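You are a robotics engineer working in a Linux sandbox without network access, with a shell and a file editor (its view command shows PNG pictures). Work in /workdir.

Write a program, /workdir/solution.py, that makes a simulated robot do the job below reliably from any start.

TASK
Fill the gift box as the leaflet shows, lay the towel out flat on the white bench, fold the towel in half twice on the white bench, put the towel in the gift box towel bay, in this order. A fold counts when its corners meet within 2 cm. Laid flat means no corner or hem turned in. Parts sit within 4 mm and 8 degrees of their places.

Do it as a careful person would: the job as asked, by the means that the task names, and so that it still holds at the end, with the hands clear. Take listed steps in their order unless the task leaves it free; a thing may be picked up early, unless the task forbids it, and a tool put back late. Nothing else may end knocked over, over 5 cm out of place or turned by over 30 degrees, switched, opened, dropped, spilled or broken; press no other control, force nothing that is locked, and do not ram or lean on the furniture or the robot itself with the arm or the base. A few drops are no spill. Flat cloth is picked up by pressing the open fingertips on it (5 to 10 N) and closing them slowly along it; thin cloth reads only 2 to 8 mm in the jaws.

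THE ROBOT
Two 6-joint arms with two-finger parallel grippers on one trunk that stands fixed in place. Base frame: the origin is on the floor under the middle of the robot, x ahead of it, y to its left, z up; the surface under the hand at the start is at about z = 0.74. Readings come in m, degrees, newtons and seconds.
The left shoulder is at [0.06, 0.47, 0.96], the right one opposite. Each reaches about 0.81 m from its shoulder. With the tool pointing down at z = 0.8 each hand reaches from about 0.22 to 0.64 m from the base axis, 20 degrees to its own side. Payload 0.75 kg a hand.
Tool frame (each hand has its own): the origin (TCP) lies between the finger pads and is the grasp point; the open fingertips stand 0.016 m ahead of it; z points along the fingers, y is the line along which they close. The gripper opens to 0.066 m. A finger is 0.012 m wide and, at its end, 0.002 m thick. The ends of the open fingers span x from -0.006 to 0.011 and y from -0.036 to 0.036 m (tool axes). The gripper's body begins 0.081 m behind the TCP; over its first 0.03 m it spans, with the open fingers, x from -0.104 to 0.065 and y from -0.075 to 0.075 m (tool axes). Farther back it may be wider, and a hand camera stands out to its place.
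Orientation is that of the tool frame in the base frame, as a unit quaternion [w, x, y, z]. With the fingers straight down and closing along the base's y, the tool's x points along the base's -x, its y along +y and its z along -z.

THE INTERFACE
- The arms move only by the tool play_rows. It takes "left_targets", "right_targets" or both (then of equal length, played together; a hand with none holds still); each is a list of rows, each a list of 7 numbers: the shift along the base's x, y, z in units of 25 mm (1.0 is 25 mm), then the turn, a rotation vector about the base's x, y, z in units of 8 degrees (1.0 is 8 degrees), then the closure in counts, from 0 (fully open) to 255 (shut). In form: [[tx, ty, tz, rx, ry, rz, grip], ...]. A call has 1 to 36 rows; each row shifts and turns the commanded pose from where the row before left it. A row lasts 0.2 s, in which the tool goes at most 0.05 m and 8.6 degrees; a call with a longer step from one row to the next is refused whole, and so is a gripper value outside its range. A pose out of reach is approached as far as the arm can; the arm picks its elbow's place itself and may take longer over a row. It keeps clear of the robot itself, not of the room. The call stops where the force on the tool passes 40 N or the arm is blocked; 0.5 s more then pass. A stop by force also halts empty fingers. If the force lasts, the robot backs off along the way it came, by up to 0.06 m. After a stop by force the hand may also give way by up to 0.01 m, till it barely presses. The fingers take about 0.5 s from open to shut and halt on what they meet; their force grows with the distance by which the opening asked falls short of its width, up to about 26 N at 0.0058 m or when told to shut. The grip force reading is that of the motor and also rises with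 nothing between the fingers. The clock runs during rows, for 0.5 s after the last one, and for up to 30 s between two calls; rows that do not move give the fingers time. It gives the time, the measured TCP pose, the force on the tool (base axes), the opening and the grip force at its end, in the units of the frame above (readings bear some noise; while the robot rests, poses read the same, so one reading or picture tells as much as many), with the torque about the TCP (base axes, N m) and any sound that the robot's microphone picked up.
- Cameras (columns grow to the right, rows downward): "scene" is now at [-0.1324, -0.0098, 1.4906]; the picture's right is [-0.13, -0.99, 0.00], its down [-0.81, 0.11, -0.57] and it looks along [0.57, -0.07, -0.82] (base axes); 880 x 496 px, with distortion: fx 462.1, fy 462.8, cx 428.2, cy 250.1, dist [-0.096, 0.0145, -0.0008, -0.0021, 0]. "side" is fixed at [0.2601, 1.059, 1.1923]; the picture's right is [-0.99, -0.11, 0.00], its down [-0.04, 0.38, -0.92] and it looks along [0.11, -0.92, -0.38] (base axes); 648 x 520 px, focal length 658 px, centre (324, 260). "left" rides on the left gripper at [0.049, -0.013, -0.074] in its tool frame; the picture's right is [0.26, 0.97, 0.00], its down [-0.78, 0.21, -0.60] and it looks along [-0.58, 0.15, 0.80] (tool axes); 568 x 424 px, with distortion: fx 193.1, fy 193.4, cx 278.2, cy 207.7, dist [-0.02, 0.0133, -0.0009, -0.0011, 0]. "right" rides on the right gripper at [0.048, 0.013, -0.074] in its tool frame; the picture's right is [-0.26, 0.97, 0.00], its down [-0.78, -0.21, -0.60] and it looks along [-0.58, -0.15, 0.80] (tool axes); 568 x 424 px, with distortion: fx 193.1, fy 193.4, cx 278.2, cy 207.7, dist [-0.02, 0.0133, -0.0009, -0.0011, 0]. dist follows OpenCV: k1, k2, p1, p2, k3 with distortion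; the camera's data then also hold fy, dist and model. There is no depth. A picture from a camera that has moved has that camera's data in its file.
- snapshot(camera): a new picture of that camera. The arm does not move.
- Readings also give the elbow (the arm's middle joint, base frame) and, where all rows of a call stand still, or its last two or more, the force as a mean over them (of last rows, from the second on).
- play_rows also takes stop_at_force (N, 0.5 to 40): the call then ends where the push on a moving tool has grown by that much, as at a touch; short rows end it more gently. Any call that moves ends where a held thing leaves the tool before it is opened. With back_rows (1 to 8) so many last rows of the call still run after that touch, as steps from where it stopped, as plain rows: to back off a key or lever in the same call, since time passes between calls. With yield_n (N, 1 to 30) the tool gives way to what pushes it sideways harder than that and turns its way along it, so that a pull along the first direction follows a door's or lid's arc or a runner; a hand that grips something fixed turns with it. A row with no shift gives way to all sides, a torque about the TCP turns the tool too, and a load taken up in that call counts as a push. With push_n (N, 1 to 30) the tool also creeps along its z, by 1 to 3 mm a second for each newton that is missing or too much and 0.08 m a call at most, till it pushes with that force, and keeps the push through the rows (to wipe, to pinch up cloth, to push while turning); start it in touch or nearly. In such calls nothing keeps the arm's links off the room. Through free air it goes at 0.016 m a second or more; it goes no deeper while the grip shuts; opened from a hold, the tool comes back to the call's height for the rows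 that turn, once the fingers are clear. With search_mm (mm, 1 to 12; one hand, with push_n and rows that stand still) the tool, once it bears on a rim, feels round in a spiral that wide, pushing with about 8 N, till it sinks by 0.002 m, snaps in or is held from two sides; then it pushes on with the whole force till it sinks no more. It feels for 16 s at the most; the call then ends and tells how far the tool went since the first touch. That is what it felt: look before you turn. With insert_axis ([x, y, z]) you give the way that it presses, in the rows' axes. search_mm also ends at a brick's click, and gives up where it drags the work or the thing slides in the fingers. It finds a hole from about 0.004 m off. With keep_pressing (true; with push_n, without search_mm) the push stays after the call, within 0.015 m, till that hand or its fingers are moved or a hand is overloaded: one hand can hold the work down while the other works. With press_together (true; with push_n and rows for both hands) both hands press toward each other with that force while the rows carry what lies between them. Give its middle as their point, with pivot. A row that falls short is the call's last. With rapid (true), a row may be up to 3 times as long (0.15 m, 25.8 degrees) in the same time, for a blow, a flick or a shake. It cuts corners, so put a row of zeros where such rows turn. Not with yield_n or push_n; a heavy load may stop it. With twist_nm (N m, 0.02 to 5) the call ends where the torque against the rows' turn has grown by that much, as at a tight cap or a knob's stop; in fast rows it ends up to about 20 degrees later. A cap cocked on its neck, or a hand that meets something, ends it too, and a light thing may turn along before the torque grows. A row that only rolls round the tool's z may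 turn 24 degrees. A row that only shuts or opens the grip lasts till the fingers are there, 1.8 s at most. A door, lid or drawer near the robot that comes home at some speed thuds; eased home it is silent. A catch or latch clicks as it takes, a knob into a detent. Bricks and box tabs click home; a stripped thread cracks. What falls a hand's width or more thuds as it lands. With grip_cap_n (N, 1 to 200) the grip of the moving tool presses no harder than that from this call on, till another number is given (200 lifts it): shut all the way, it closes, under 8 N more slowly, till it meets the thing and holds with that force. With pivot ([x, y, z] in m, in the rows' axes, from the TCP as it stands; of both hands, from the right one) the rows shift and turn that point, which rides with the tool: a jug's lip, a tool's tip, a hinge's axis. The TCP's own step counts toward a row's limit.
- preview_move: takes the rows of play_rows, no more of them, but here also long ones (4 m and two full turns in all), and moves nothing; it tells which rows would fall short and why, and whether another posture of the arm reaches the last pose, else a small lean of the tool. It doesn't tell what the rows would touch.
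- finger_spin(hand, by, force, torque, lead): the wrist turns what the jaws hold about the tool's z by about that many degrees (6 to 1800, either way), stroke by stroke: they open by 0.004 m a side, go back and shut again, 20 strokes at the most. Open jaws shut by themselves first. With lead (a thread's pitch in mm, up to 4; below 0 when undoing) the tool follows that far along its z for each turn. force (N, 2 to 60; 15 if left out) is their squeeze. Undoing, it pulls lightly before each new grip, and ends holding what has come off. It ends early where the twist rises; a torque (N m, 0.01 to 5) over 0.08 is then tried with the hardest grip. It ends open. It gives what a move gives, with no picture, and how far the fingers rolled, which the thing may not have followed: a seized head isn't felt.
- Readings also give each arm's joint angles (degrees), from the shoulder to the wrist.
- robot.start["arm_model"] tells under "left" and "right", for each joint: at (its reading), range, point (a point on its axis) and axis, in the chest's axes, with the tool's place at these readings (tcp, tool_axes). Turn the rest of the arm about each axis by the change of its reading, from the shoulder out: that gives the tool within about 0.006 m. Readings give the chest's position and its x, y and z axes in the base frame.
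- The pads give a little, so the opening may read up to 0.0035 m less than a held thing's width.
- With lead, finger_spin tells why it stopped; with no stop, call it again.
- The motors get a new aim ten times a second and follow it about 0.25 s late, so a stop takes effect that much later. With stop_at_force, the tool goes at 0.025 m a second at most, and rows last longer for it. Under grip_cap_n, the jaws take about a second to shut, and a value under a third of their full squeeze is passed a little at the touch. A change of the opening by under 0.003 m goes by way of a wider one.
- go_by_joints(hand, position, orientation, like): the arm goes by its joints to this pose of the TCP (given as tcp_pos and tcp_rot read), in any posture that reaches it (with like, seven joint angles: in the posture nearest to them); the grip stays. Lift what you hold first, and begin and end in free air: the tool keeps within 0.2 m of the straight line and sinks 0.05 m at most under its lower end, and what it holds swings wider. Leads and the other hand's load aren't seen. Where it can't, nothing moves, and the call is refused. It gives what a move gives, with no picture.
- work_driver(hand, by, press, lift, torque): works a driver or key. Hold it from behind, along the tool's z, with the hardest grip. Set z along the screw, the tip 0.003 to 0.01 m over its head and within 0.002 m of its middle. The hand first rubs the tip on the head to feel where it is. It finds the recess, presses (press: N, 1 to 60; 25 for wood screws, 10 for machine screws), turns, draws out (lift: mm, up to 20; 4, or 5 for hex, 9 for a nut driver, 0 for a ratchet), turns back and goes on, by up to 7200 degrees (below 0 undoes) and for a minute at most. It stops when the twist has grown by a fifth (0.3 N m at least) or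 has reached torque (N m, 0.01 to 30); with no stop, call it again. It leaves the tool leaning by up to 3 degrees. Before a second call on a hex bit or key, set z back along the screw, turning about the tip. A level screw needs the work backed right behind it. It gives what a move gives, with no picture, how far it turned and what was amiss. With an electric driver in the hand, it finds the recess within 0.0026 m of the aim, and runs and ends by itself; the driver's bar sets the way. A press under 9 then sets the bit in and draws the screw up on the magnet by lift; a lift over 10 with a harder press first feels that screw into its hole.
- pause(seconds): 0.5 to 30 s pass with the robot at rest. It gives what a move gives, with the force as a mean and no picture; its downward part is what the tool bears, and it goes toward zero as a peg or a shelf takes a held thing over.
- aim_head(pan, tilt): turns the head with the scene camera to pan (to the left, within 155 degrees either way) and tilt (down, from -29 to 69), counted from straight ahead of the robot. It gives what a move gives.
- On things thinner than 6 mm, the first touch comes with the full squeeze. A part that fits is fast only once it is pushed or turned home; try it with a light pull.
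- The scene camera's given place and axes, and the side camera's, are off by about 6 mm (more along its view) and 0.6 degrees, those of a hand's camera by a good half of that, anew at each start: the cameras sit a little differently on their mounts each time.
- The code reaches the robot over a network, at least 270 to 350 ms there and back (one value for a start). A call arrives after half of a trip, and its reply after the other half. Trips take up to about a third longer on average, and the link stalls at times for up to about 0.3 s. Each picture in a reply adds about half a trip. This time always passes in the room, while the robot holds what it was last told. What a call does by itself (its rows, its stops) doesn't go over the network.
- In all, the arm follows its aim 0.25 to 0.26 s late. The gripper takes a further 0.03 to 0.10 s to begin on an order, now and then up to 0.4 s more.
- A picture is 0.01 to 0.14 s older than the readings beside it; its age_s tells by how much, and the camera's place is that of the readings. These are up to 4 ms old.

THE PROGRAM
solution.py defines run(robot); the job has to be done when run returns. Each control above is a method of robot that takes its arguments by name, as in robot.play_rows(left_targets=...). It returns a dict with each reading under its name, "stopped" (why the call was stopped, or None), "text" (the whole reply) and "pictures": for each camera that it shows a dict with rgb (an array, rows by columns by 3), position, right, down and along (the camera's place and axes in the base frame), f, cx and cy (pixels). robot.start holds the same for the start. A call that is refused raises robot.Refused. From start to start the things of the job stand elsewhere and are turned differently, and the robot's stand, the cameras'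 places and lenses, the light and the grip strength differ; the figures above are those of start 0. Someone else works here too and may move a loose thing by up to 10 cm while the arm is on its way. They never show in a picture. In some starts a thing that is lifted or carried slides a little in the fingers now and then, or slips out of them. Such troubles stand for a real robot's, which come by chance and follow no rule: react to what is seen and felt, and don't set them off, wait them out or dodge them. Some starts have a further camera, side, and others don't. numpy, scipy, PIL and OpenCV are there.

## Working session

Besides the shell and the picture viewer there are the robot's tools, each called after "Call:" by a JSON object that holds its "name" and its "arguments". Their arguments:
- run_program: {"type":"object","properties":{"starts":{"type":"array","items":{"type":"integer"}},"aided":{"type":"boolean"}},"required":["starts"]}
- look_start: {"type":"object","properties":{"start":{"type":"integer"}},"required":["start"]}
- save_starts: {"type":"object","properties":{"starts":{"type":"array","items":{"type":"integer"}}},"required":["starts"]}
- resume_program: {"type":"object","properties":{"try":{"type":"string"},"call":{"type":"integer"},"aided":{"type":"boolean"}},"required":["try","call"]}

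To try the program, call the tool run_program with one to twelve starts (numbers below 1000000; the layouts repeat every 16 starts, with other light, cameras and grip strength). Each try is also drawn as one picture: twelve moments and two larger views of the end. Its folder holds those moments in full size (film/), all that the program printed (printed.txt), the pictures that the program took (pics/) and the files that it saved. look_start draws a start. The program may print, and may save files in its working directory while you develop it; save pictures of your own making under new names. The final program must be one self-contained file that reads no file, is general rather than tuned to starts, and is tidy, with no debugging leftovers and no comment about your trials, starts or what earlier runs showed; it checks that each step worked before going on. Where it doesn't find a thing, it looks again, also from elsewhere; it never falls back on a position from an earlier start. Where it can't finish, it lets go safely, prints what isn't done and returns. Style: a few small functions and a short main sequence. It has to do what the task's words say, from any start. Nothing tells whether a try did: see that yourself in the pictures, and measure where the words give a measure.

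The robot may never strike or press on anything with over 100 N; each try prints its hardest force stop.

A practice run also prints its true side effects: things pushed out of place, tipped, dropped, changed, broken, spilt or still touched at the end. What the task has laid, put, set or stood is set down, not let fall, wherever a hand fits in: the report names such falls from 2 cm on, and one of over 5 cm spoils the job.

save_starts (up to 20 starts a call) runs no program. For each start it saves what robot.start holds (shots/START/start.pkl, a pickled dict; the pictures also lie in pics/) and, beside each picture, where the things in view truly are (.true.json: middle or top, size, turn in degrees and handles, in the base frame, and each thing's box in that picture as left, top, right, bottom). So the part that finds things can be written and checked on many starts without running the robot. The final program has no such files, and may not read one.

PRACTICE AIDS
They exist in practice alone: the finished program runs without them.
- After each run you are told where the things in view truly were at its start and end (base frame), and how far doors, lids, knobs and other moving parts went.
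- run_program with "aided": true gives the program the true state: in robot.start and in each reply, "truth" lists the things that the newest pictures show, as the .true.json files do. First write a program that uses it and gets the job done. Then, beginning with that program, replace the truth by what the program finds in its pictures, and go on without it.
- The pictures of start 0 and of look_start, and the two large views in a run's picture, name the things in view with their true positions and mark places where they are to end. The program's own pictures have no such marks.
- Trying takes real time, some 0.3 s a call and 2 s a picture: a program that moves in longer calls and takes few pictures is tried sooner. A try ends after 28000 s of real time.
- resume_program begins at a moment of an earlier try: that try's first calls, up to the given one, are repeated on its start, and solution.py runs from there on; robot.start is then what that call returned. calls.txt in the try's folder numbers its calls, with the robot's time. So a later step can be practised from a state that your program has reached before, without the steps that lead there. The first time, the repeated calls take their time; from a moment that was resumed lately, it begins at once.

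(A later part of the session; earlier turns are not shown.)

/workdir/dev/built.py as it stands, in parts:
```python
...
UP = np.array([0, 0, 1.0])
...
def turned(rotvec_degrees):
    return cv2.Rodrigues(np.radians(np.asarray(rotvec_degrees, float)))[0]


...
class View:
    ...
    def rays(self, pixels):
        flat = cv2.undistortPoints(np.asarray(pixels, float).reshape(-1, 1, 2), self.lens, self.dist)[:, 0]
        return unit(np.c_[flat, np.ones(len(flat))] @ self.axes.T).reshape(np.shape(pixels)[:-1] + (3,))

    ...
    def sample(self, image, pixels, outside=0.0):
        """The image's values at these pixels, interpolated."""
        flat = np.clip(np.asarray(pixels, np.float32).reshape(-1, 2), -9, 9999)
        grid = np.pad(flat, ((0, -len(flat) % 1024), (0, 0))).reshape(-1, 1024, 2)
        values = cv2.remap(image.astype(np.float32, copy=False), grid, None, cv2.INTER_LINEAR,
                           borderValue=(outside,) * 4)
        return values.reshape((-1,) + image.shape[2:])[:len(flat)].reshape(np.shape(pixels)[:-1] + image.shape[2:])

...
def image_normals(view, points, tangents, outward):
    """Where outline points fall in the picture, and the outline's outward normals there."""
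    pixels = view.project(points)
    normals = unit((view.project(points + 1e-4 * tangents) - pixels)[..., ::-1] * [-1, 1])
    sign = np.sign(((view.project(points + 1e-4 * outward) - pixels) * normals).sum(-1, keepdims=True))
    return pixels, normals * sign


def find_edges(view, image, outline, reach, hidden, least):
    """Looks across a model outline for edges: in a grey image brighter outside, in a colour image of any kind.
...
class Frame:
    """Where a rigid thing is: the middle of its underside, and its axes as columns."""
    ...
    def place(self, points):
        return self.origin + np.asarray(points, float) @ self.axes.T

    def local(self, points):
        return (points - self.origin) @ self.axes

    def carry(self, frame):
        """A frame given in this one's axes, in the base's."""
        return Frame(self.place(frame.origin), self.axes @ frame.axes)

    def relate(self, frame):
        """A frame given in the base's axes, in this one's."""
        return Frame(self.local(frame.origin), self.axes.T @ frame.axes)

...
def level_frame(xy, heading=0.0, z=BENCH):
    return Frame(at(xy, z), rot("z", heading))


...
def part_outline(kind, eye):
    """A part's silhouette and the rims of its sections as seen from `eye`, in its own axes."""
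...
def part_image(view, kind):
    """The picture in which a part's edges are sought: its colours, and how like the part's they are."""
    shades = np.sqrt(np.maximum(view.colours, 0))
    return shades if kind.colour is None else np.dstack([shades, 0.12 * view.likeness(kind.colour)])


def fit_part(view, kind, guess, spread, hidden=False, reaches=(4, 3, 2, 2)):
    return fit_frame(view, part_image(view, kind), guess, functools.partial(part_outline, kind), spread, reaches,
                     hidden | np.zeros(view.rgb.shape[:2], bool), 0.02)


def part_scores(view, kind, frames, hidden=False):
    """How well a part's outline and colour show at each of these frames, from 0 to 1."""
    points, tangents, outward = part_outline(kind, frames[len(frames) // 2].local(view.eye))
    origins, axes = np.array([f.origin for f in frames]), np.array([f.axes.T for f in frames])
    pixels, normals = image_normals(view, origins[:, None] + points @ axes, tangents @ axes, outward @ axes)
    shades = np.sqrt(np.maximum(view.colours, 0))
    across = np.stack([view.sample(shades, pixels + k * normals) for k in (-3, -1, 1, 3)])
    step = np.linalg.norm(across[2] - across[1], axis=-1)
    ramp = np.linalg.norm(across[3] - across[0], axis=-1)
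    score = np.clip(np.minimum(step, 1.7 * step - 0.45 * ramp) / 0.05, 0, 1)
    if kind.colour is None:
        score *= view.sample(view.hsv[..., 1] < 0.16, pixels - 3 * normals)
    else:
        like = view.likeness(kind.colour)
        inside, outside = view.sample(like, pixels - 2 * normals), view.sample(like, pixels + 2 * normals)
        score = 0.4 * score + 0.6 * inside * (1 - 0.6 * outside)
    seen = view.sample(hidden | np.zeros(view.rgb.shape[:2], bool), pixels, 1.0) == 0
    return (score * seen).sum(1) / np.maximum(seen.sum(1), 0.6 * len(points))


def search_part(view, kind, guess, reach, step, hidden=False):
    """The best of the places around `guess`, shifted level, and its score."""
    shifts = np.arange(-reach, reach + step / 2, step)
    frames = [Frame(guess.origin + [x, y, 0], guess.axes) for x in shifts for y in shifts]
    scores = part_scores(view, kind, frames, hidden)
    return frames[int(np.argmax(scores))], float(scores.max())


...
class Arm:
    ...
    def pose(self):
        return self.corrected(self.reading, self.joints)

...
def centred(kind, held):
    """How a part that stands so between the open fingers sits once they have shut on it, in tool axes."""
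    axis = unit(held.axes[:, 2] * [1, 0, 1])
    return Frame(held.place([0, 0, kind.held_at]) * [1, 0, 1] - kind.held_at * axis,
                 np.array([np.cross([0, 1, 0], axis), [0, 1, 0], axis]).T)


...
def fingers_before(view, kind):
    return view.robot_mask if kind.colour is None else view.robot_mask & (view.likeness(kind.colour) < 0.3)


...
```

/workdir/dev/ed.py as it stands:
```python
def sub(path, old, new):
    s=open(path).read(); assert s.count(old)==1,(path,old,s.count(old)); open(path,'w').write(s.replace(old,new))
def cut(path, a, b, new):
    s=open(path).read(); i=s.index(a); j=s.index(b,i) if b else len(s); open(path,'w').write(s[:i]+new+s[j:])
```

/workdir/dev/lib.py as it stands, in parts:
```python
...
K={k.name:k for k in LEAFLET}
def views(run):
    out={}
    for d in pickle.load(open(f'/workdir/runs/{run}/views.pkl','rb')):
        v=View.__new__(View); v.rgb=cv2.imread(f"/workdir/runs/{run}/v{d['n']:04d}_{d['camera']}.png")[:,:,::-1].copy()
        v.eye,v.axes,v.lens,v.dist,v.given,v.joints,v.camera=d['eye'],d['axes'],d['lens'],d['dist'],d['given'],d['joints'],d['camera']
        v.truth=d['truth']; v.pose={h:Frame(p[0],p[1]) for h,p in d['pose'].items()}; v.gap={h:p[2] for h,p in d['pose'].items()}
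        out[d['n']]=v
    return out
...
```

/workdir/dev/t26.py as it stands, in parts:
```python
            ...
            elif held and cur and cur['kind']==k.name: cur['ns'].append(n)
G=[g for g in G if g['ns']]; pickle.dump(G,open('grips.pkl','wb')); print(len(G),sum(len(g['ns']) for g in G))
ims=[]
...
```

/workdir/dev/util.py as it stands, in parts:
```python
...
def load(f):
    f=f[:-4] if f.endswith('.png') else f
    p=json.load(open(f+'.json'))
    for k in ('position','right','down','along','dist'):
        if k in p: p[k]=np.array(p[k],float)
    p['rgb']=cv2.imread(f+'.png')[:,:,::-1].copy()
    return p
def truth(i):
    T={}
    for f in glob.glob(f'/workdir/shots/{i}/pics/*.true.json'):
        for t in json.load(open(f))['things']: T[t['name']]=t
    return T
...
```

```bash
cd /workdir; PYTHONPATH=dev python3 - <<'E'
from ed import *
p='src/30_things.py'
cut(p,'def part_scores','    if kind.colour is None:\n        score','''def outline_in(view, outline, frames):
    """Where an outline falls in the picture at each of these frames, and its normals there."""
    points, tangents, outward = outline
    origins, axes = np.array([f.origin for f in frames]), np.array([f.axes.T for f in frames])
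    return image_normals(view, origins[:, None] + points @ axes, tangents @ axes, outward @ axes)


def edge_scores(view, pixels, normals):
    """From 0 to 1, how plainly a sharp edge runs through each of these pixels."""
    shades = np.sqrt(np.maximum(view.colours, 0))
    across = np.stack([view.sample(shades, pixels + k * normals) for k in (-3, -1, 1, 3)])
    step = np.linalg.norm(across[2] - across[1], axis=-1)
    ramp = np.linalg.norm(across[3] - across[0], axis=-1)
    return np.clip(np.minimum(step, 1.7 * step - 0.45 * ramp) / 0.05, 0, 1)


def part_scores(view, kind, frames, hidden=False):
    """How well a part's outline and colour show at each of these frames, from 0 to 1."""
    pixels, normals = outline_in(view, part_outline(kind, frames[len(frames) // 2].local(view.eye)), frames)
    score = edge_scores(view, pixels, normals)
''')
sub(p,"np.maximum(seen.sum(1), 0.6 * len(points))","np.maximum(seen.sum(1), 0.6 * seen.shape[1])")
E
cd dev; cat > t28.py <<'E'
from lib import *
import built
G=pickle.load(open('grips.pkl','rb')); VV={}
def traced(view,kind,frame):
    points,tangents,outward=part_outline(kind,frame.local(view.eye)); placed=frame.place(points)
    edges,_,good=find_edges(view,part_image(view,kind),(placed,tangents@frame.axes.T,outward@frame.axes.T),5,fingers_before(view,kind),0.025)
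    on=view.eye+view.rays(edges)*np.linalg.norm(placed-view.eye,axis=1,keepdims=True)
    return frame.local(on)[good],tangents[good],outward[good]
M=np.array(list(itertools.product(np.arange(-24,24.1,1.5),np.arange(-0.02,0.0051,0.001))))
def follow(view,pose,held,kind,outline):
    now=pose.carry(held); pivot=now.place([0,0,kind.held_at]); frames=[]
    for sw,sl in M:
        t=turned(sw*pose.axes[:,1]); frames.append(Frame(pivot+t@(now.origin-pivot)+sl*UP,t@now.axes))
    s=edge_scores(view,*outline_in(view,outline,frames)).mean(1); z=np.argmin(np.abs(M[:,0])+1000*np.abs(M[:,1]))
    k=np.argmax(s-0.003*np.abs(M[:,0])-4*np.abs(M[:,1])); far=(np.abs(M[:,0]-M[k,0])>5)|(np.abs(M[:,1]-M[k,1])>0.004)
    return M[k],s[z],s[k],s[far].max()
for g in G:
    if len(g['ns'])<2: continue
    if g['run'] not in VV: VV={g['run']:views(g['run'])}
    V=VV[g['run']]; k=K[g['kind']]; v=V[g['grip']]; h=v.camera
    f=level_frame(np.array(v.truth[k.name]['centre'])); f=search_part(v,k,f,0.012,0.0015,v.robot_mask)[0]; f=fit_part(v,k,f,(0.002,0.002,0.003,1,1,1e-3),v.robot_mask)[0]
    held=centred(k,v.pose[h].relate(f)); v=V[g['ns'][0]]; pose=v.pose[h]
    f=fit_part(v,k,pose.carry(held),(0.002,0.001,0.002,1,1,1e-3),fingers_before(v,k))[0]; held=pose.relate(f); o=traced(v,k,f)
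    def rel(v):
        t=v.truth[k.name]; return v.pose[h].local(np.array(t['centre'])), (t.get('tilt') or 0)-np.degrees(np.arccos(v.pose[h].carry(held).axes[2,2]))
    out=[]
    for n in g['ns'][1:][-3:]:
        m,s0,s1,s2=follow(V[n],V[n].pose[h],held,k,o); d=(rel(V[n])[0]-rel(v)[0])*1000
        out.append((f'{m[0]:.0f}°{m[1]*1000:.0f}mm {s0:.2f}/{s1:.2f}/{s2:.2f} [true dx{d[0]:.0f} dz{d[2]:.0f}]', abs(m[0])+abs(m[1])*1000>0 or s0<0.6 or s2>s1-0.1))
    if any(b for _,b in out): print(g['run'][2:],k.name[:6],len(o[0]),' | '.join(a for a,b in out if b))
E
time python3 t28.py
```

```text
0_start1 body w 52 0°0mm 0.94/0.94/0.75 [true dx-0 dz-0]
0_start1 shampo 57 0°0mm 0.99/0.99/0.85 [true dx-0 dz-0] | 0°1mm 0.79/0.95/0.81 [true dx-1 dz-0] | 0°-1mm 0.69/0.75/0.70 [true dx0 dz-0]
0_start1 bath o 56 0°0mm 0.94/0.94/0.72 [true dx-0 dz-0]
0_start1 lotion 56 0°-1mm 0.79/0.84/0.70 [true dx0 dz0] | 0°0mm 0.86/0.86/0.76 [true dx-1 dz-1] | 0°0mm 0.88/0.88/0.75 [true dx-1 dz-0]
0_start1 candle 52 0°0mm 0.80/0.80/0.65 [true dx-0 dz-0]
0_start1 hand c 44 2°0mm 0.82/0.83/0.68 [true dx-0 dz-0]
0_start1 bath s 54 0°-1mm 0.88/0.89/0.62 [true dx-1 dz1] | -2°0mm 0.86/0.88/0.63 [true dx-1 dz-0]
0_start2 body w 58 0°1mm 0.54/0.90/0.75 [true dx0 dz-1] | 0°0mm 0.90/0.90/0.70 [true dx1 dz1] | 0°0mm 0.89/0.89/0.78 [true dx0 dz0]
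0_start2 shampo 52 0°0mm 0.97/0.97/0.77 [true dx0 dz0] | 0°0mm 0.98/0.98/0.76 [true dx0 dz0] | 0°-1mm 0.94/0.98/0.75 [true dx1 dz0]
0_start2 bath o 59 0°1mm 0.92/0.95/0.78 [true dx0 dz-1]
0_start2 lotion 66 0°0mm 0.91/0.91/0.75 [true dx-0 dz0] | 0°0mm 0.89/0.89/0.68 [true dx0 dz-1]
0_start2 candle 54 0°0mm 0.77/0.77/0.63 [true dx-1 dz-1] | 0°1mm 0.68/0.77/0.66 [true dx-1 dz-1] | 0°0mm 0.77/0.77/0.64 [true dx-0 dz-1]
0_start2 hand c 45 2°2mm 0.57/0.78/0.61 [true dx-1 dz-1]
0_start2 bath s 43 0°-1mm 0.70/0.84/0.81 [true dx-0 dz0]
0_start4 body w 53 0°0mm 0.80/0.80/0.69 [true dx1 dz-0]
0_start4 shampo 58 0°1mm 0.53/0.89/0.75 [true dx0 dz-0] | 0°-1mm 0.56/0.91/0.71 [true dx2 dz0] | 0°0mm 0.87/0.87/0.77 [true dx0 dz-0]
0_start4 bath o 63 0°0mm 0.85/0.85/0.78 [true dx0 dz-0]
0_start4 lotion 60 0°0mm 0.79/0.79/0.66 [true dx0 dz-0] | 0°0mm 0.84/0.84/0.77 [true dx1 dz0]
0_start4 candle 56 0°0mm 0.87/0.87/0.57 [true dx-1 dz-0]
0_start4 hand c 44 0°0mm 0.86/0.86/0.68 [true dx-0 dz1]
0_start7 body w 55 0°0mm 0.96/0.96/0.75 [true dx-0 dz-1] | 0°0mm 0.96/0.96/0.72 [true dx-0 dz0]
0_start7 shampo 60 0°0mm 0.93/0.93/0.80 [true dx-0 dz-1] | 0°0mm 0.97/0.97/0.80 [true dx0 dz-0]
0_start7 bath o 62 0°0mm 0.90/0.90/0.77 [true dx-0 dz-1]
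0_start7 lotion 52 0°0mm 0.90/0.90/0.77 [true dx-0 dz-1]
0_start7 candle 53 0°1mm 0.69/0.70/0.73 [true dx-0 dz-0]
0_start7 hand c 52 0°0mm 0.95/0.95/0.69 [true dx0 dz-0]
0_start7 bath s 52 0°0mm 0.76/0.76/0.69 [true dx-0 dz0]
0_start9 body w 48 0°2mm 0.77/0.89/0.80 [true dx-1 dz-0] | 0°0mm 0.88/0.88/0.75 [true dx-0 dz-0]
0_start9 shampo 56 0°0mm 0.94/0.94/0.73 [true dx0 dz-0]
0_start9 bath o 55 0°0mm 0.85/0.85/0.75 [true dx-0 dz0]
0_start9 lotion 61 0°0mm 0.95/0.95/0.71 [true dx0 dz-1]
0_start9 candle 58 0°0mm 0.93/0.93/0.81 [true dx-1 dz-1]
0_start9 candle 62 0°0mm 0.98/0.98/0.76 [true dx0 dz-1]
0_start9 hand c 48 0°1mm 0.75/0.79/0.63 [true dx0 dz-1]
0_start9 bath s 57 0°0mm 0.94/0.94/0.68 [true dx0 dz0]
0_start11 body w 55 2°0mm 0.72/0.85/0.76 [true dx-1 dz-1] | 0°0mm 0.84/0.84/0.73 [true dx-0 dz-0] | 0°0mm 0.88/0.88/0.75 [true dx-1 dz-0]
0_start11 shampo 48 0°1mm 0.76/0.89/0.76 [true dx-1 dz-1] | 0°2mm 0.59/0.80/0.76 [true dx-1 dz-1] | 0°1mm 0.84/0.87/0.74 [true dx-0 dz-0]
0_start11 bath o 54 2°2mm 0.70/0.79/0.74 [true dx-1 dz-1]
0_start11 lotion 60 0°-1mm 0.86/0.89/0.71 [true dx1 dz-1]
0_start11 candle 53 0°1mm 0.84/0.96/0.82 [true dx-1 dz-1]
0_start11 hand c 50 0°0mm 0.98/0.98/0.68 [true dx-1 dz0]
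0_start11 bath s 57 0°0mm 0.94/0.94/0.77 [true dx-1 dz-0]
1_start19 body w 38 2°-1mm 0.81/0.85/0.82 [true dx-0 dz-0] | 0°-6mm 0.72/0.84/0.80 [true dx1 dz-0] | 0°-2mm 0.80/0.87/0.79 [true dx1 dz-0]
1_start19 shampo 58 0°0mm 0.95/0.95/0.74 [true dx1 dz0]
1_start19 bath o 65 0°0mm 0.93/0.93/0.79 [true dx-0 dz0]
1_start19 lotion 59 0°0mm 0.89/0.89/0.71 [true dx-0 dz0]
1_start19 candle 41 0°0mm 0.73/0.73/0.67 [true dx0 dz1]
1_start19 hand c 43 0°1mm 0.96/0.96/0.77 [true dx-0 dz-0]
1_start19 bath s 50 2°0mm 0.55/0.72/0.66 [true dx0 dz-0] | 2°0mm 0.68/0.76/0.61 [true dx1 dz0] | 3°1mm 0.36/0.58/0.53 [true dx2 dz-1]
1_start19 bath s 53 0°0mm 0.85/0.85/0.62 [true dx-0 dz-0] | 0°0mm 0.92/0.92/0.62 [true dx1 dz1] | 2°1mm 0.62/0.67/0.52 [true dx1 dz-1]
1_start19 bath s 45 4°2mm 0.47/0.67/0.57 [true dx0 dz-0] | 3°0mm 0.45/0.66/0.68 [true dx1 dz-0] | 6°1mm 0.41/0.64/0.58 [true dx2 dz-1]
1_start21 body w 51 0°0mm 0.87/0.87/0.73 [true dx0 dz0]
1_start21 shampo 65 0°0mm 0.87/0.87/0.67 [true dx0 dz0] | -2°-1mm 0.65/0.88/0.68 [true dx-0 dz2] | 2°0mm 0.63/0.70/0.58 [true dx-3 dz2]
1_start21 shampo 65 0°0mm 0.94/0.94/0.71 [true dx-1 dz0] | 0°0mm 0.89/0.89/0.66 [true dx-0 dz0] | 0°0mm 0.80/0.80/0.64 [true dx-2 dz1]
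1_start22 body w 55 0°0mm 0.70/0.70/0.59 [true dx-0 dz-1] | 0°-3mm 0.45/0.58/0.58 [true dx-1 dz-1] | -3°4mm 0.54/0.63/0.57 [true dx-0 dz-1]
1_start22 shampo 55 2°-3mm 0.59/0.70/0.60 [true dx-1 dz-1] | 0°-1mm 0.59/0.62/0.62 [true dx-1 dz-1] | 2°0mm 0.60/0.64/0.61 [true dx3 dz1]
1_start22 shampo 53 2°-3mm 0.57/0.80/0.77 [true dx0 dz-1] | 2°1mm 0.62/0.86/0.76 [true dx-0 dz-1] | 2°0mm 0.54/0.68/0.69 [true dx2 dz1]
1_start22 shampo 59 2°0mm 0.74/0.85/0.64 [true dx-0 dz-0] | 0°1mm 0.75/0.80/0.61 [true dx-0 dz0] | 2°-1mm 0.73/0.80/0.67 [true dx2 dz2]
1_start24 body w 53 0°0mm 0.91/0.91/0.79 [true dx0 dz-0]
1_start24 shampo 64 0°0mm 0.85/0.85/0.66 [true dx0 dz-0] | 0°1mm 0.85/0.86/0.73 [true dx1 dz0]
1_start24 bath o 62 0°0mm 0.93/0.93/0.79 [true dx-0 dz1]
1_start24 lotion 64 0°0mm 0.95/0.95/0.78 [true dx0 dz0]
1_start24 candle 55 3°-3mm 0.57/0.81/0.76 [true dx1 dz3] | 0°0mm 0.97/0.97/0.77 [true dx-1 dz1]
1_start24 hand c 46 0°0mm 0.95/0.95/0.74 [true dx1 dz0]
1_start24 bath s 52 0°0mm 0.89/0.89/0.66 [true dx-0 dz-0] | -3°-1mm 0.76/0.78/0.70 [true dx-1 dz1]
1_start24 bath s 45 0°0mm 0.88/0.88/0.72 [true dx-0 dz1]
1_start24 bath s 48 0°0mm 0.88/0.88/0.71 [true dx-0 dz1]
1_start28 body w 50 0°0mm 0.82/0.82/0.80 [true dx-1 dz1]
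1_start28 shampo 55 0°3mm 0.73/0.78/0.74 [true dx-0 dz-0] | 3°-4mm 0.46/0.73/0.73 [true dx-0 dz-1] | 4°2mm 0.50/0.74/0.73 [true dx0 dz0]
1_start28 bath o 64 0°-1mm 0.97/0.98/0.78 [true dx0 dz1] | 0°0mm 0.99/0.99/0.81 [true dx-0 dz-1]
1_start28 lotion 50 -2°-1mm 0.74/0.80/0.70 [true dx1 dz1]
1_start28 candle 52 0°1mm 0.86/0.91/0.72 [true dx-1 dz-2] | 0°1mm 0.89/0.92/0.69 [true dx-1 dz-2] | 3°-1mm 0.58/0.78/0.67 [true dx2 dz0]
1_start28 candle 57 -3°-1mm 0.80/0.82/0.67 [true dx-1 dz-2] | -3°-1mm 0.72/0.83/0.70 [true dx-0 dz-1] | 2°-1mm 0.62/0.75/0.72 [true dx2 dz0]
real	0m17.558s
user	0m16.932s
sys	0m0.584s
```

```bash
cd /workdir; wc -l src/*; cat src/50_parts.py
```

```text
   11 src/00_head.py
   46 src/05_job.py
   89 src/10_geometry.py
  157 src/20_view.py
  268 src/30_things.py
  230 src/40_robot.py
  191 src/45_bench.py
  256 src/50_parts.py
  186 src/60_cloth.py
  114 src/62_room.py
  127 src/65_hang.py
   82 src/70_spread.py
  121 src/75_fold.py
   80 src/90_main.py
 1958 total
# ---------------------------------------------------------------- filling the box

OVER_PARTS = BENCH + 0.115  # a TCP at this height passes over every part


def holding_pose(kind, frame, heading, lean):
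    """The tool's pose with its pads on an upright part."""
    axes = tool(heading, lean)
    return Frame(frame.place([0, 0, kind.held_at]) - axes @ [PAD_MIDDLE, 0, 0.007], axes)


def best_heading(arm, kind, frame, lean, gap, obstacles):
    """The cost and heading of the roomiest way to hold a part that stands there; None if there is none."""
    points, options = gripper_points(arm.hand, gap), []
    for turn in range(-120, 121, 10):
        heading = arm.azimuth(frame.origin) + turn
        pose = holding_pose(kind, frame, heading, lean)
        if arm.reaches(pose, 1.5) and arm.reaches(at_height(pose, OVER_PARTS + 0.06), 1.5):
            room = obstacles.room(pose.place(points))
            if room:
                options.append((abs(turn) / 100 + (4, 1.5, 0.5, 0)[room - 1], heading))
    return min(options, default=None)


def plan_carry(arm, kind, start, goal, obstacles):
    """The lean and the two headings with which this arm takes a part from start to goal; None if it can't."""
    options = []
    for lean in (0, 8, 15, 20, 25, 30, 35, 40, 46, 52, 58):
        take = best_heading(arm, kind, start, lean, min(2 * kind.radius + 0.022, FULL_GAP), obstacles)
        put = take and best_heading(arm, kind, goal, lean, 2 * kind.radius + 0.008, obstacles)
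        if put:
            options.append((take[0] + put[0] + (max(lean - 8, 4) / 18) ** 2, lean, take[1], put[1]))
    return min(options)[1:] if options else None


def relay_spots(robot, bench, heights):
    """Free places that both arms reach, the best first."""
    free = cv2.distanceTransform((bench.area & (heights == 0)).astype(np.uint8), cv2.DIST_L2, 5) * Plan.CELL
    grid = Plan.grid()
    reach = np.maximum(*(np.linalg.norm(grid - shoulder(hand)[:2], axis=2) for hand in SIDE))
    worth = (np.minimum(free, 0.08) - 0.6 * np.maximum(reach, 0.55) - 9 * (free < 0.045)).astype(np.float32)
    for _ in range(6):
        cell = cv2.minMaxLoc(worth)[3]
        cv2.circle(worth, cell, 14, -9, -1)
        yield level_frame(Plan.places(cell))


def locate_part(robot, arm, kind, guess, reach, spread):
    """Finds an upright part near the guess with the hand's camera."""
    view = robot.look(arm.hand)
    frame, score = search_part(view, kind, guess, reach, 0.001 + reach / 30, view.robot_mask)
    frame, share, _ = fit_part(view, kind, frame, spread, view.robot_mask)
    print("  located", kind.name, (frame.origin - guess.origin) * 1000, round(score, 2), round(share, 2))  # DEBUG
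    if score < 0.3 or share < 0.2:
        raise Trouble(f"the {kind.name} is not where it was seen")
    return frame


def centred(kind, held):
    """How a part that stands so between the open fingers sits once they have shut on it, in tool axes."""
    axis = unit(held.axes[:, 2] * [1, 0, 1])
    return Frame(held.place([0, 0, kind.held_at]) * [1, 0, 1] - kind.held_at * axis,
                 np.array([np.cross([0, 1, 0], axis), [0, 1, 0], axis]).T)


def pick_part(robot, arm, bench, kind, heading, lean):
    """Grips an upright part; returns its frame in tool axes."""
    frame, gap = bench.parts[kind], min(2 * kind.radius + 0.022, FULL_GAP)
    robot.travel(arm, at_height(holding_pose(kind, frame, heading, lean), OVER_PARTS), OVER_PARTS + 0.02, settle=1, gap=gap)
    frame = locate_part(robot, arm, kind, frame, 0.015, (0.002, 0.002, 0.0007, 0.3, 0.3, 1e-3))
    frame = bench.parts[kind] = level_frame(frame.origin)
    goal = holding_pose(kind, frame, heading, lean)
    robot.move({arm: [at_height(goal, arm.pose.origin[2] - 0.004), goal]}, speed=0.06)
    robot.settle_at({arm: goal}, 0.0015, 2)
    frame = locate_part(robot, arm, kind, frame, 0.006, (0.002, 0.002, 0.003, 1, 1, 1e-3))
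    robot.settle_at({arm: holding_pose(kind, frame, heading, lean)}, 0.002, 2)
    held = centred(kind, arm.pose.relate(frame))
    robot.grip([arm], 0.0, rows=3)
    if not holds(arm, kind):
        raise Trouble(f"the fingers missed the {kind.name}")
    bench.in_hand = arm, kind, held, bench.parts.pop(kind), heading
    return held


def holds(arm, kind):
    return -0.005 < arm.gap - 2 * kind.radius < 0.002


def tool_for(held, goal, heading):
    """The tool's pose that brings a held thing to the goal, upright, with the fingers closing across the heading."""
    axes = goal.axes @ held.axes.T
    axes = rot("z", heading + 90 - bearing(axes[:, 1])) @ axes
    return Frame(goal.origin - axes @ held.origin, axes)


def carry_part(robot, arm, kind, held, goal, heading, obstacles):
    """Carries the part just clear of what lies on the way, till it hangs over the goal."""
    end = tool_for(held, goal, heading)
    level = obstacles.level(arm, arm.pose, end, np.vstack([gripper_points(arm.hand, arm.gap), part_hull(kind, held)]))
    robot.travel(arm, end, level, speed=0.13, settle=1)
    if not holds(arm, kind):
        raise Trouble(f"the {kind.name} slipped out of the fingers")


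def fingers_before(view, kind):
    return view.robot_mask if kind.colour is None else view.robot_mask & (view.likeness(kind.colour) < 0.3)


def refit_held(view, arm, kind, held):
    """The held part's frame in tool axes, brought a little nearer to what the view shows."""
    spread = (0.0005, 0.0005, 0.0005, 0.4, 0.4, 1e-3)
    return arm.pose.relate(fit_part(view, kind, arm.pose.carry(held), spread, fingers_before(view, kind), (2, 2))[0])


def after_sliding(view, arm, kind, held):
    """The part's new frame in tool axes if it has plainly slid or swung in the fingers, else the old one."""
    pose, hidden, frames = arm.pose, fingers_before(view, kind), []
    guess = pose.carry(refit_held(view, arm, kind, held))
    pivot = guess.place([0, 0, kind.held_at])
    for swing, along, across in itertools.product((-24, -16, -8, 0, 8, 16, 24), np.arange(-0.014, 0.005, 0.002),
                                                  np.arange(-0.006, 0.007, 0.002)):
        turn = turned(swing * pose.axes[:, 1])
        frames.append(Frame(pivot + turn @ (guess.origin - pivot) + along * UP + across * pose.axes[:, 0], turn @ guess.axes))
    frames.insert(len(frames) // 2, guess)
    best = frames[int(np.argmax(part_scores(view, kind, frames, hidden)))]
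    slid = fit_part(view, kind, best, (0.002, 0.002, 0.0015, 2, 2, 1e-3), hidden)[0]
    before, after = (part_scores(view, kind, [frame], hidden)[0] for frame in (guess, slid))
    print("  held", (slid.origin - guess.origin) * 1000, turn_between(guess.axes, slid.axes), round(before, 2), round(after, 2), "SLID" * bool(after > before + 0.08), part_truth(kind))  # DEBUG
    return pose.relate(slid) if after > before + 0.08 else held


def see_box(view, bench, hulls):
    """The box as this view shows it."""
    hidden, guess = view.covered_by(*bench.hulls(), *hulls), level_frame(bench.box.origin, bench.box.heading)
    box, share, edges = fit_box(view, guess, (0.004, 0.004, 0.003, 0.7, 0.7, 1.5), (8, 6, 4, 3, 2), hidden)
    print("  box", (box.origin - bench.box.origin) * 1000, turn_between(bench.box.axes, box.axes), round(share, 2), len(edges[0]))  # DEBUG
    if share < 0.5 or len(edges[0]) < 25:
        raise Trouble("the gift box is not where it was seen")
    return box


def line_up(robot, arm, bench, kind, held, heading, aside):
    """Brings the part's foot just over its pocket by the hand's camera; returns the part's frame in tool axes."""
    bias = np.zeros(3)
    for look in range(7):
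        view = robot.look(arm.hand)
        held = after_sliding(view, arm, kind, held)
        seen = refit_held(view, arm, kind, held)
        bench.box = see_box(view, bench, [part_hull(kind, arm.pose.carry(seen), 0.002)])
        goal = shifted(bench.pocket(kind), rot("z", heading) @ at(aside, 0))
        off = goal.local(arm.pose.place(seen.origin))
        print("  off", off * 1000)  # DEBUG
        if length(off[:2]) < 0.0012 + 0.0002 * look and POCKET_DEPTH < off[2] < POCKET_DEPTH + 0.009:
            break
        for _ in range(3):
            robot.move({arm: [tool_for(seen, goal.moved(np.r_[bias + (POCKET_DEPTH + height) * UP, 0, 0, 0]), heading)
                              for height in (0.016, 0.005)]}, speed=0.04)
            off = goal.local(arm.pose.place(seen.origin)) * [1, 1, 0]
            print("    came", off * 1000)  # DEBUG
            if length(off) < 0.001:
                break
            bias = np.clip(bias - 0.6 * off, -0.003, 0.003)
    return held, seen


def lower_part(robot, arm, pocket, held):
    """Lowers the part in small steps, pressing on nothing; tells whether it got to the pocket's floor."""
    start = arm.pose
    first = pocket.local(start.place(held.origin))[2]
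    for height in np.r_[POCKET_DEPTH + np.arange(0.001, -0.007, -0.0015), np.arange(0.009, -0.003, -0.0035)]:
        robot.move({arm: [shifted(start, (height - first) * pocket.axes[:, 2])]}, speed=0.02)
        reached = pocket.local(arm.pose.place(held.origin))
        print("  step", round(height * 1000, 1), reached * 1000, arm.force)  # DEBUG
        if reached[2] > height + 0.0028:
            break
    return reached[2] < 0.006


def insert_part(robot, arm, bench, kind, held, heading):
    """Puts the held part in its pocket; where it meets the rim, lifts it and tries again a little aside."""
    for aside in 0.002 * np.array([(0, 0), (0, 0), (1, 0), (-1, 0), (0, 1), (0, -1)]):
        held, seen = line_up(robot, arm, bench, kind, held, heading, aside)
        if lower_part(robot, arm, bench.pocket(kind), seen):
            return
        below = bench.pocket(kind).local(arm.pose.place(seen.origin))[2]
        robot.move({arm: [shifted(arm.pose, (POCKET_DEPTH + 0.014 - below) * UP)]}, speed=0.04)
    raise Trouble(f"the {kind.name} does not go into its pocket")


def let_go_of_part(robot, arm, bench, kind):
    robot.grip([arm], 2 * kind.radius + 0.008)
    bench.in_hand = None
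    robot.move({arm: [at_height(arm.pose, OVER_PARTS)]}, speed=0.1)


def stand_part(robot, arm, bench, kind, held, spot, heading):
    """Sets the held part down on the bench."""
    held = after_sliding(robot.look(arm.hand), arm, kind, held)
    robot.move({arm: [tool_for(held, shifted(spot, 0.006 * UP), heading)]}, speed=0.04)
    for _ in range(2):
        robot.move({arm: [tool_for(held, shifted(spot, -0.001 * UP), heading)]}, speed=0.03)
    bench.parts[kind] = level_frame(arm.pose.place(held.origin))
    let_go_of_part(robot, arm, bench, kind)


def return_part(robot, bench):
    """Stands the part that is still in the fingers back where it was taken from."""
    arm, kind, held, spot, heading = bench.in_hand
    if holds(arm, kind):
        carry_part(robot, arm, kind, held, shifted(spot, 0.015 * UP), heading, Obstacles(bench.heights(kind)))
        stand_part(robot, arm, bench, kind, held, spot, heading)


def in_pocket(view, bench, kind):
    """Whether this view shows the part down in its pocket."""
    pocket = bench.pocket(kind)
    nearer = [hull for hull in bench.hulls(kind) if length(hull.mean(0) - view.eye) < length(pocket.origin - view.eye)]
    hidden = fingers_before(view, kind) | view.covered_by(*nearer)
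    down, up = (search_part(view, kind, shifted(pocket, z * UP), 0.003, 0.001, hidden)[1] for z in (0, POCKET_DEPTH))
    print("  packed", kind.name, round(down, 2), round(up, 2), part_truth(kind))  # DEBUG
    return down > max(up, 0.3)


def relay_part(robot, bench, kind, obstacles):
    """Stands a part at a place from which the right hand can take it to its pocket."""
    for arm, spot in itertools.product((robot.left, robot.right), relay_spots(robot, bench, bench.heights(kind))):
        way = plan_carry(arm, kind, bench.parts[kind], spot, obstacles)
        if way and plan_carry(robot.right, kind, spot, bench.pocket(kind), obstacles):
            robot.park(robot.other(arm))
            held = pick_part(robot, arm, bench, kind, way[1], way[0])
            carry_part(robot, arm, kind, held, shifted(spot, 0.015 * UP), way[2], obstacles)
            stand_part(robot, arm, bench, kind, held, spot, way[2])
            return robot.park(robot.left)
    raise Trouble(f"neither hand has a way to take the {kind.name}")


def pack_part(robot, bench, kind):
    arm, obstacles = robot.right, Obstacles(bench.heights(kind))
    if kind not in bench.parts:
        raise Trouble(f"the {kind.name} is not to be seen")
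    way = plan_carry(arm, kind, bench.parts[kind], bench.pocket(kind), obstacles)
    if way is None:
        relay_part(robot, bench, kind, obstacles)
        way = plan_carry(arm, kind, bench.parts[kind], bench.pocket(kind), obstacles)
    if way is None:
        raise Trouble(f"the right hand has no way to take the {kind.name}")
    lean, take, put = way
    print(kind.name, way)  # DEBUG
    held = pick_part(robot, arm, bench, kind, take, lean)
    carry_part(robot, arm, kind, held, shifted(bench.pocket(kind), 0.036 * UP), put, obstacles)
    insert_part(robot, arm, bench, kind, held, put)
    let_go_of_part(robot, arm, bench, kind)
    in_pocket(robot.look(arm.hand), bench, kind)
    bench.packed.add(kind)
```

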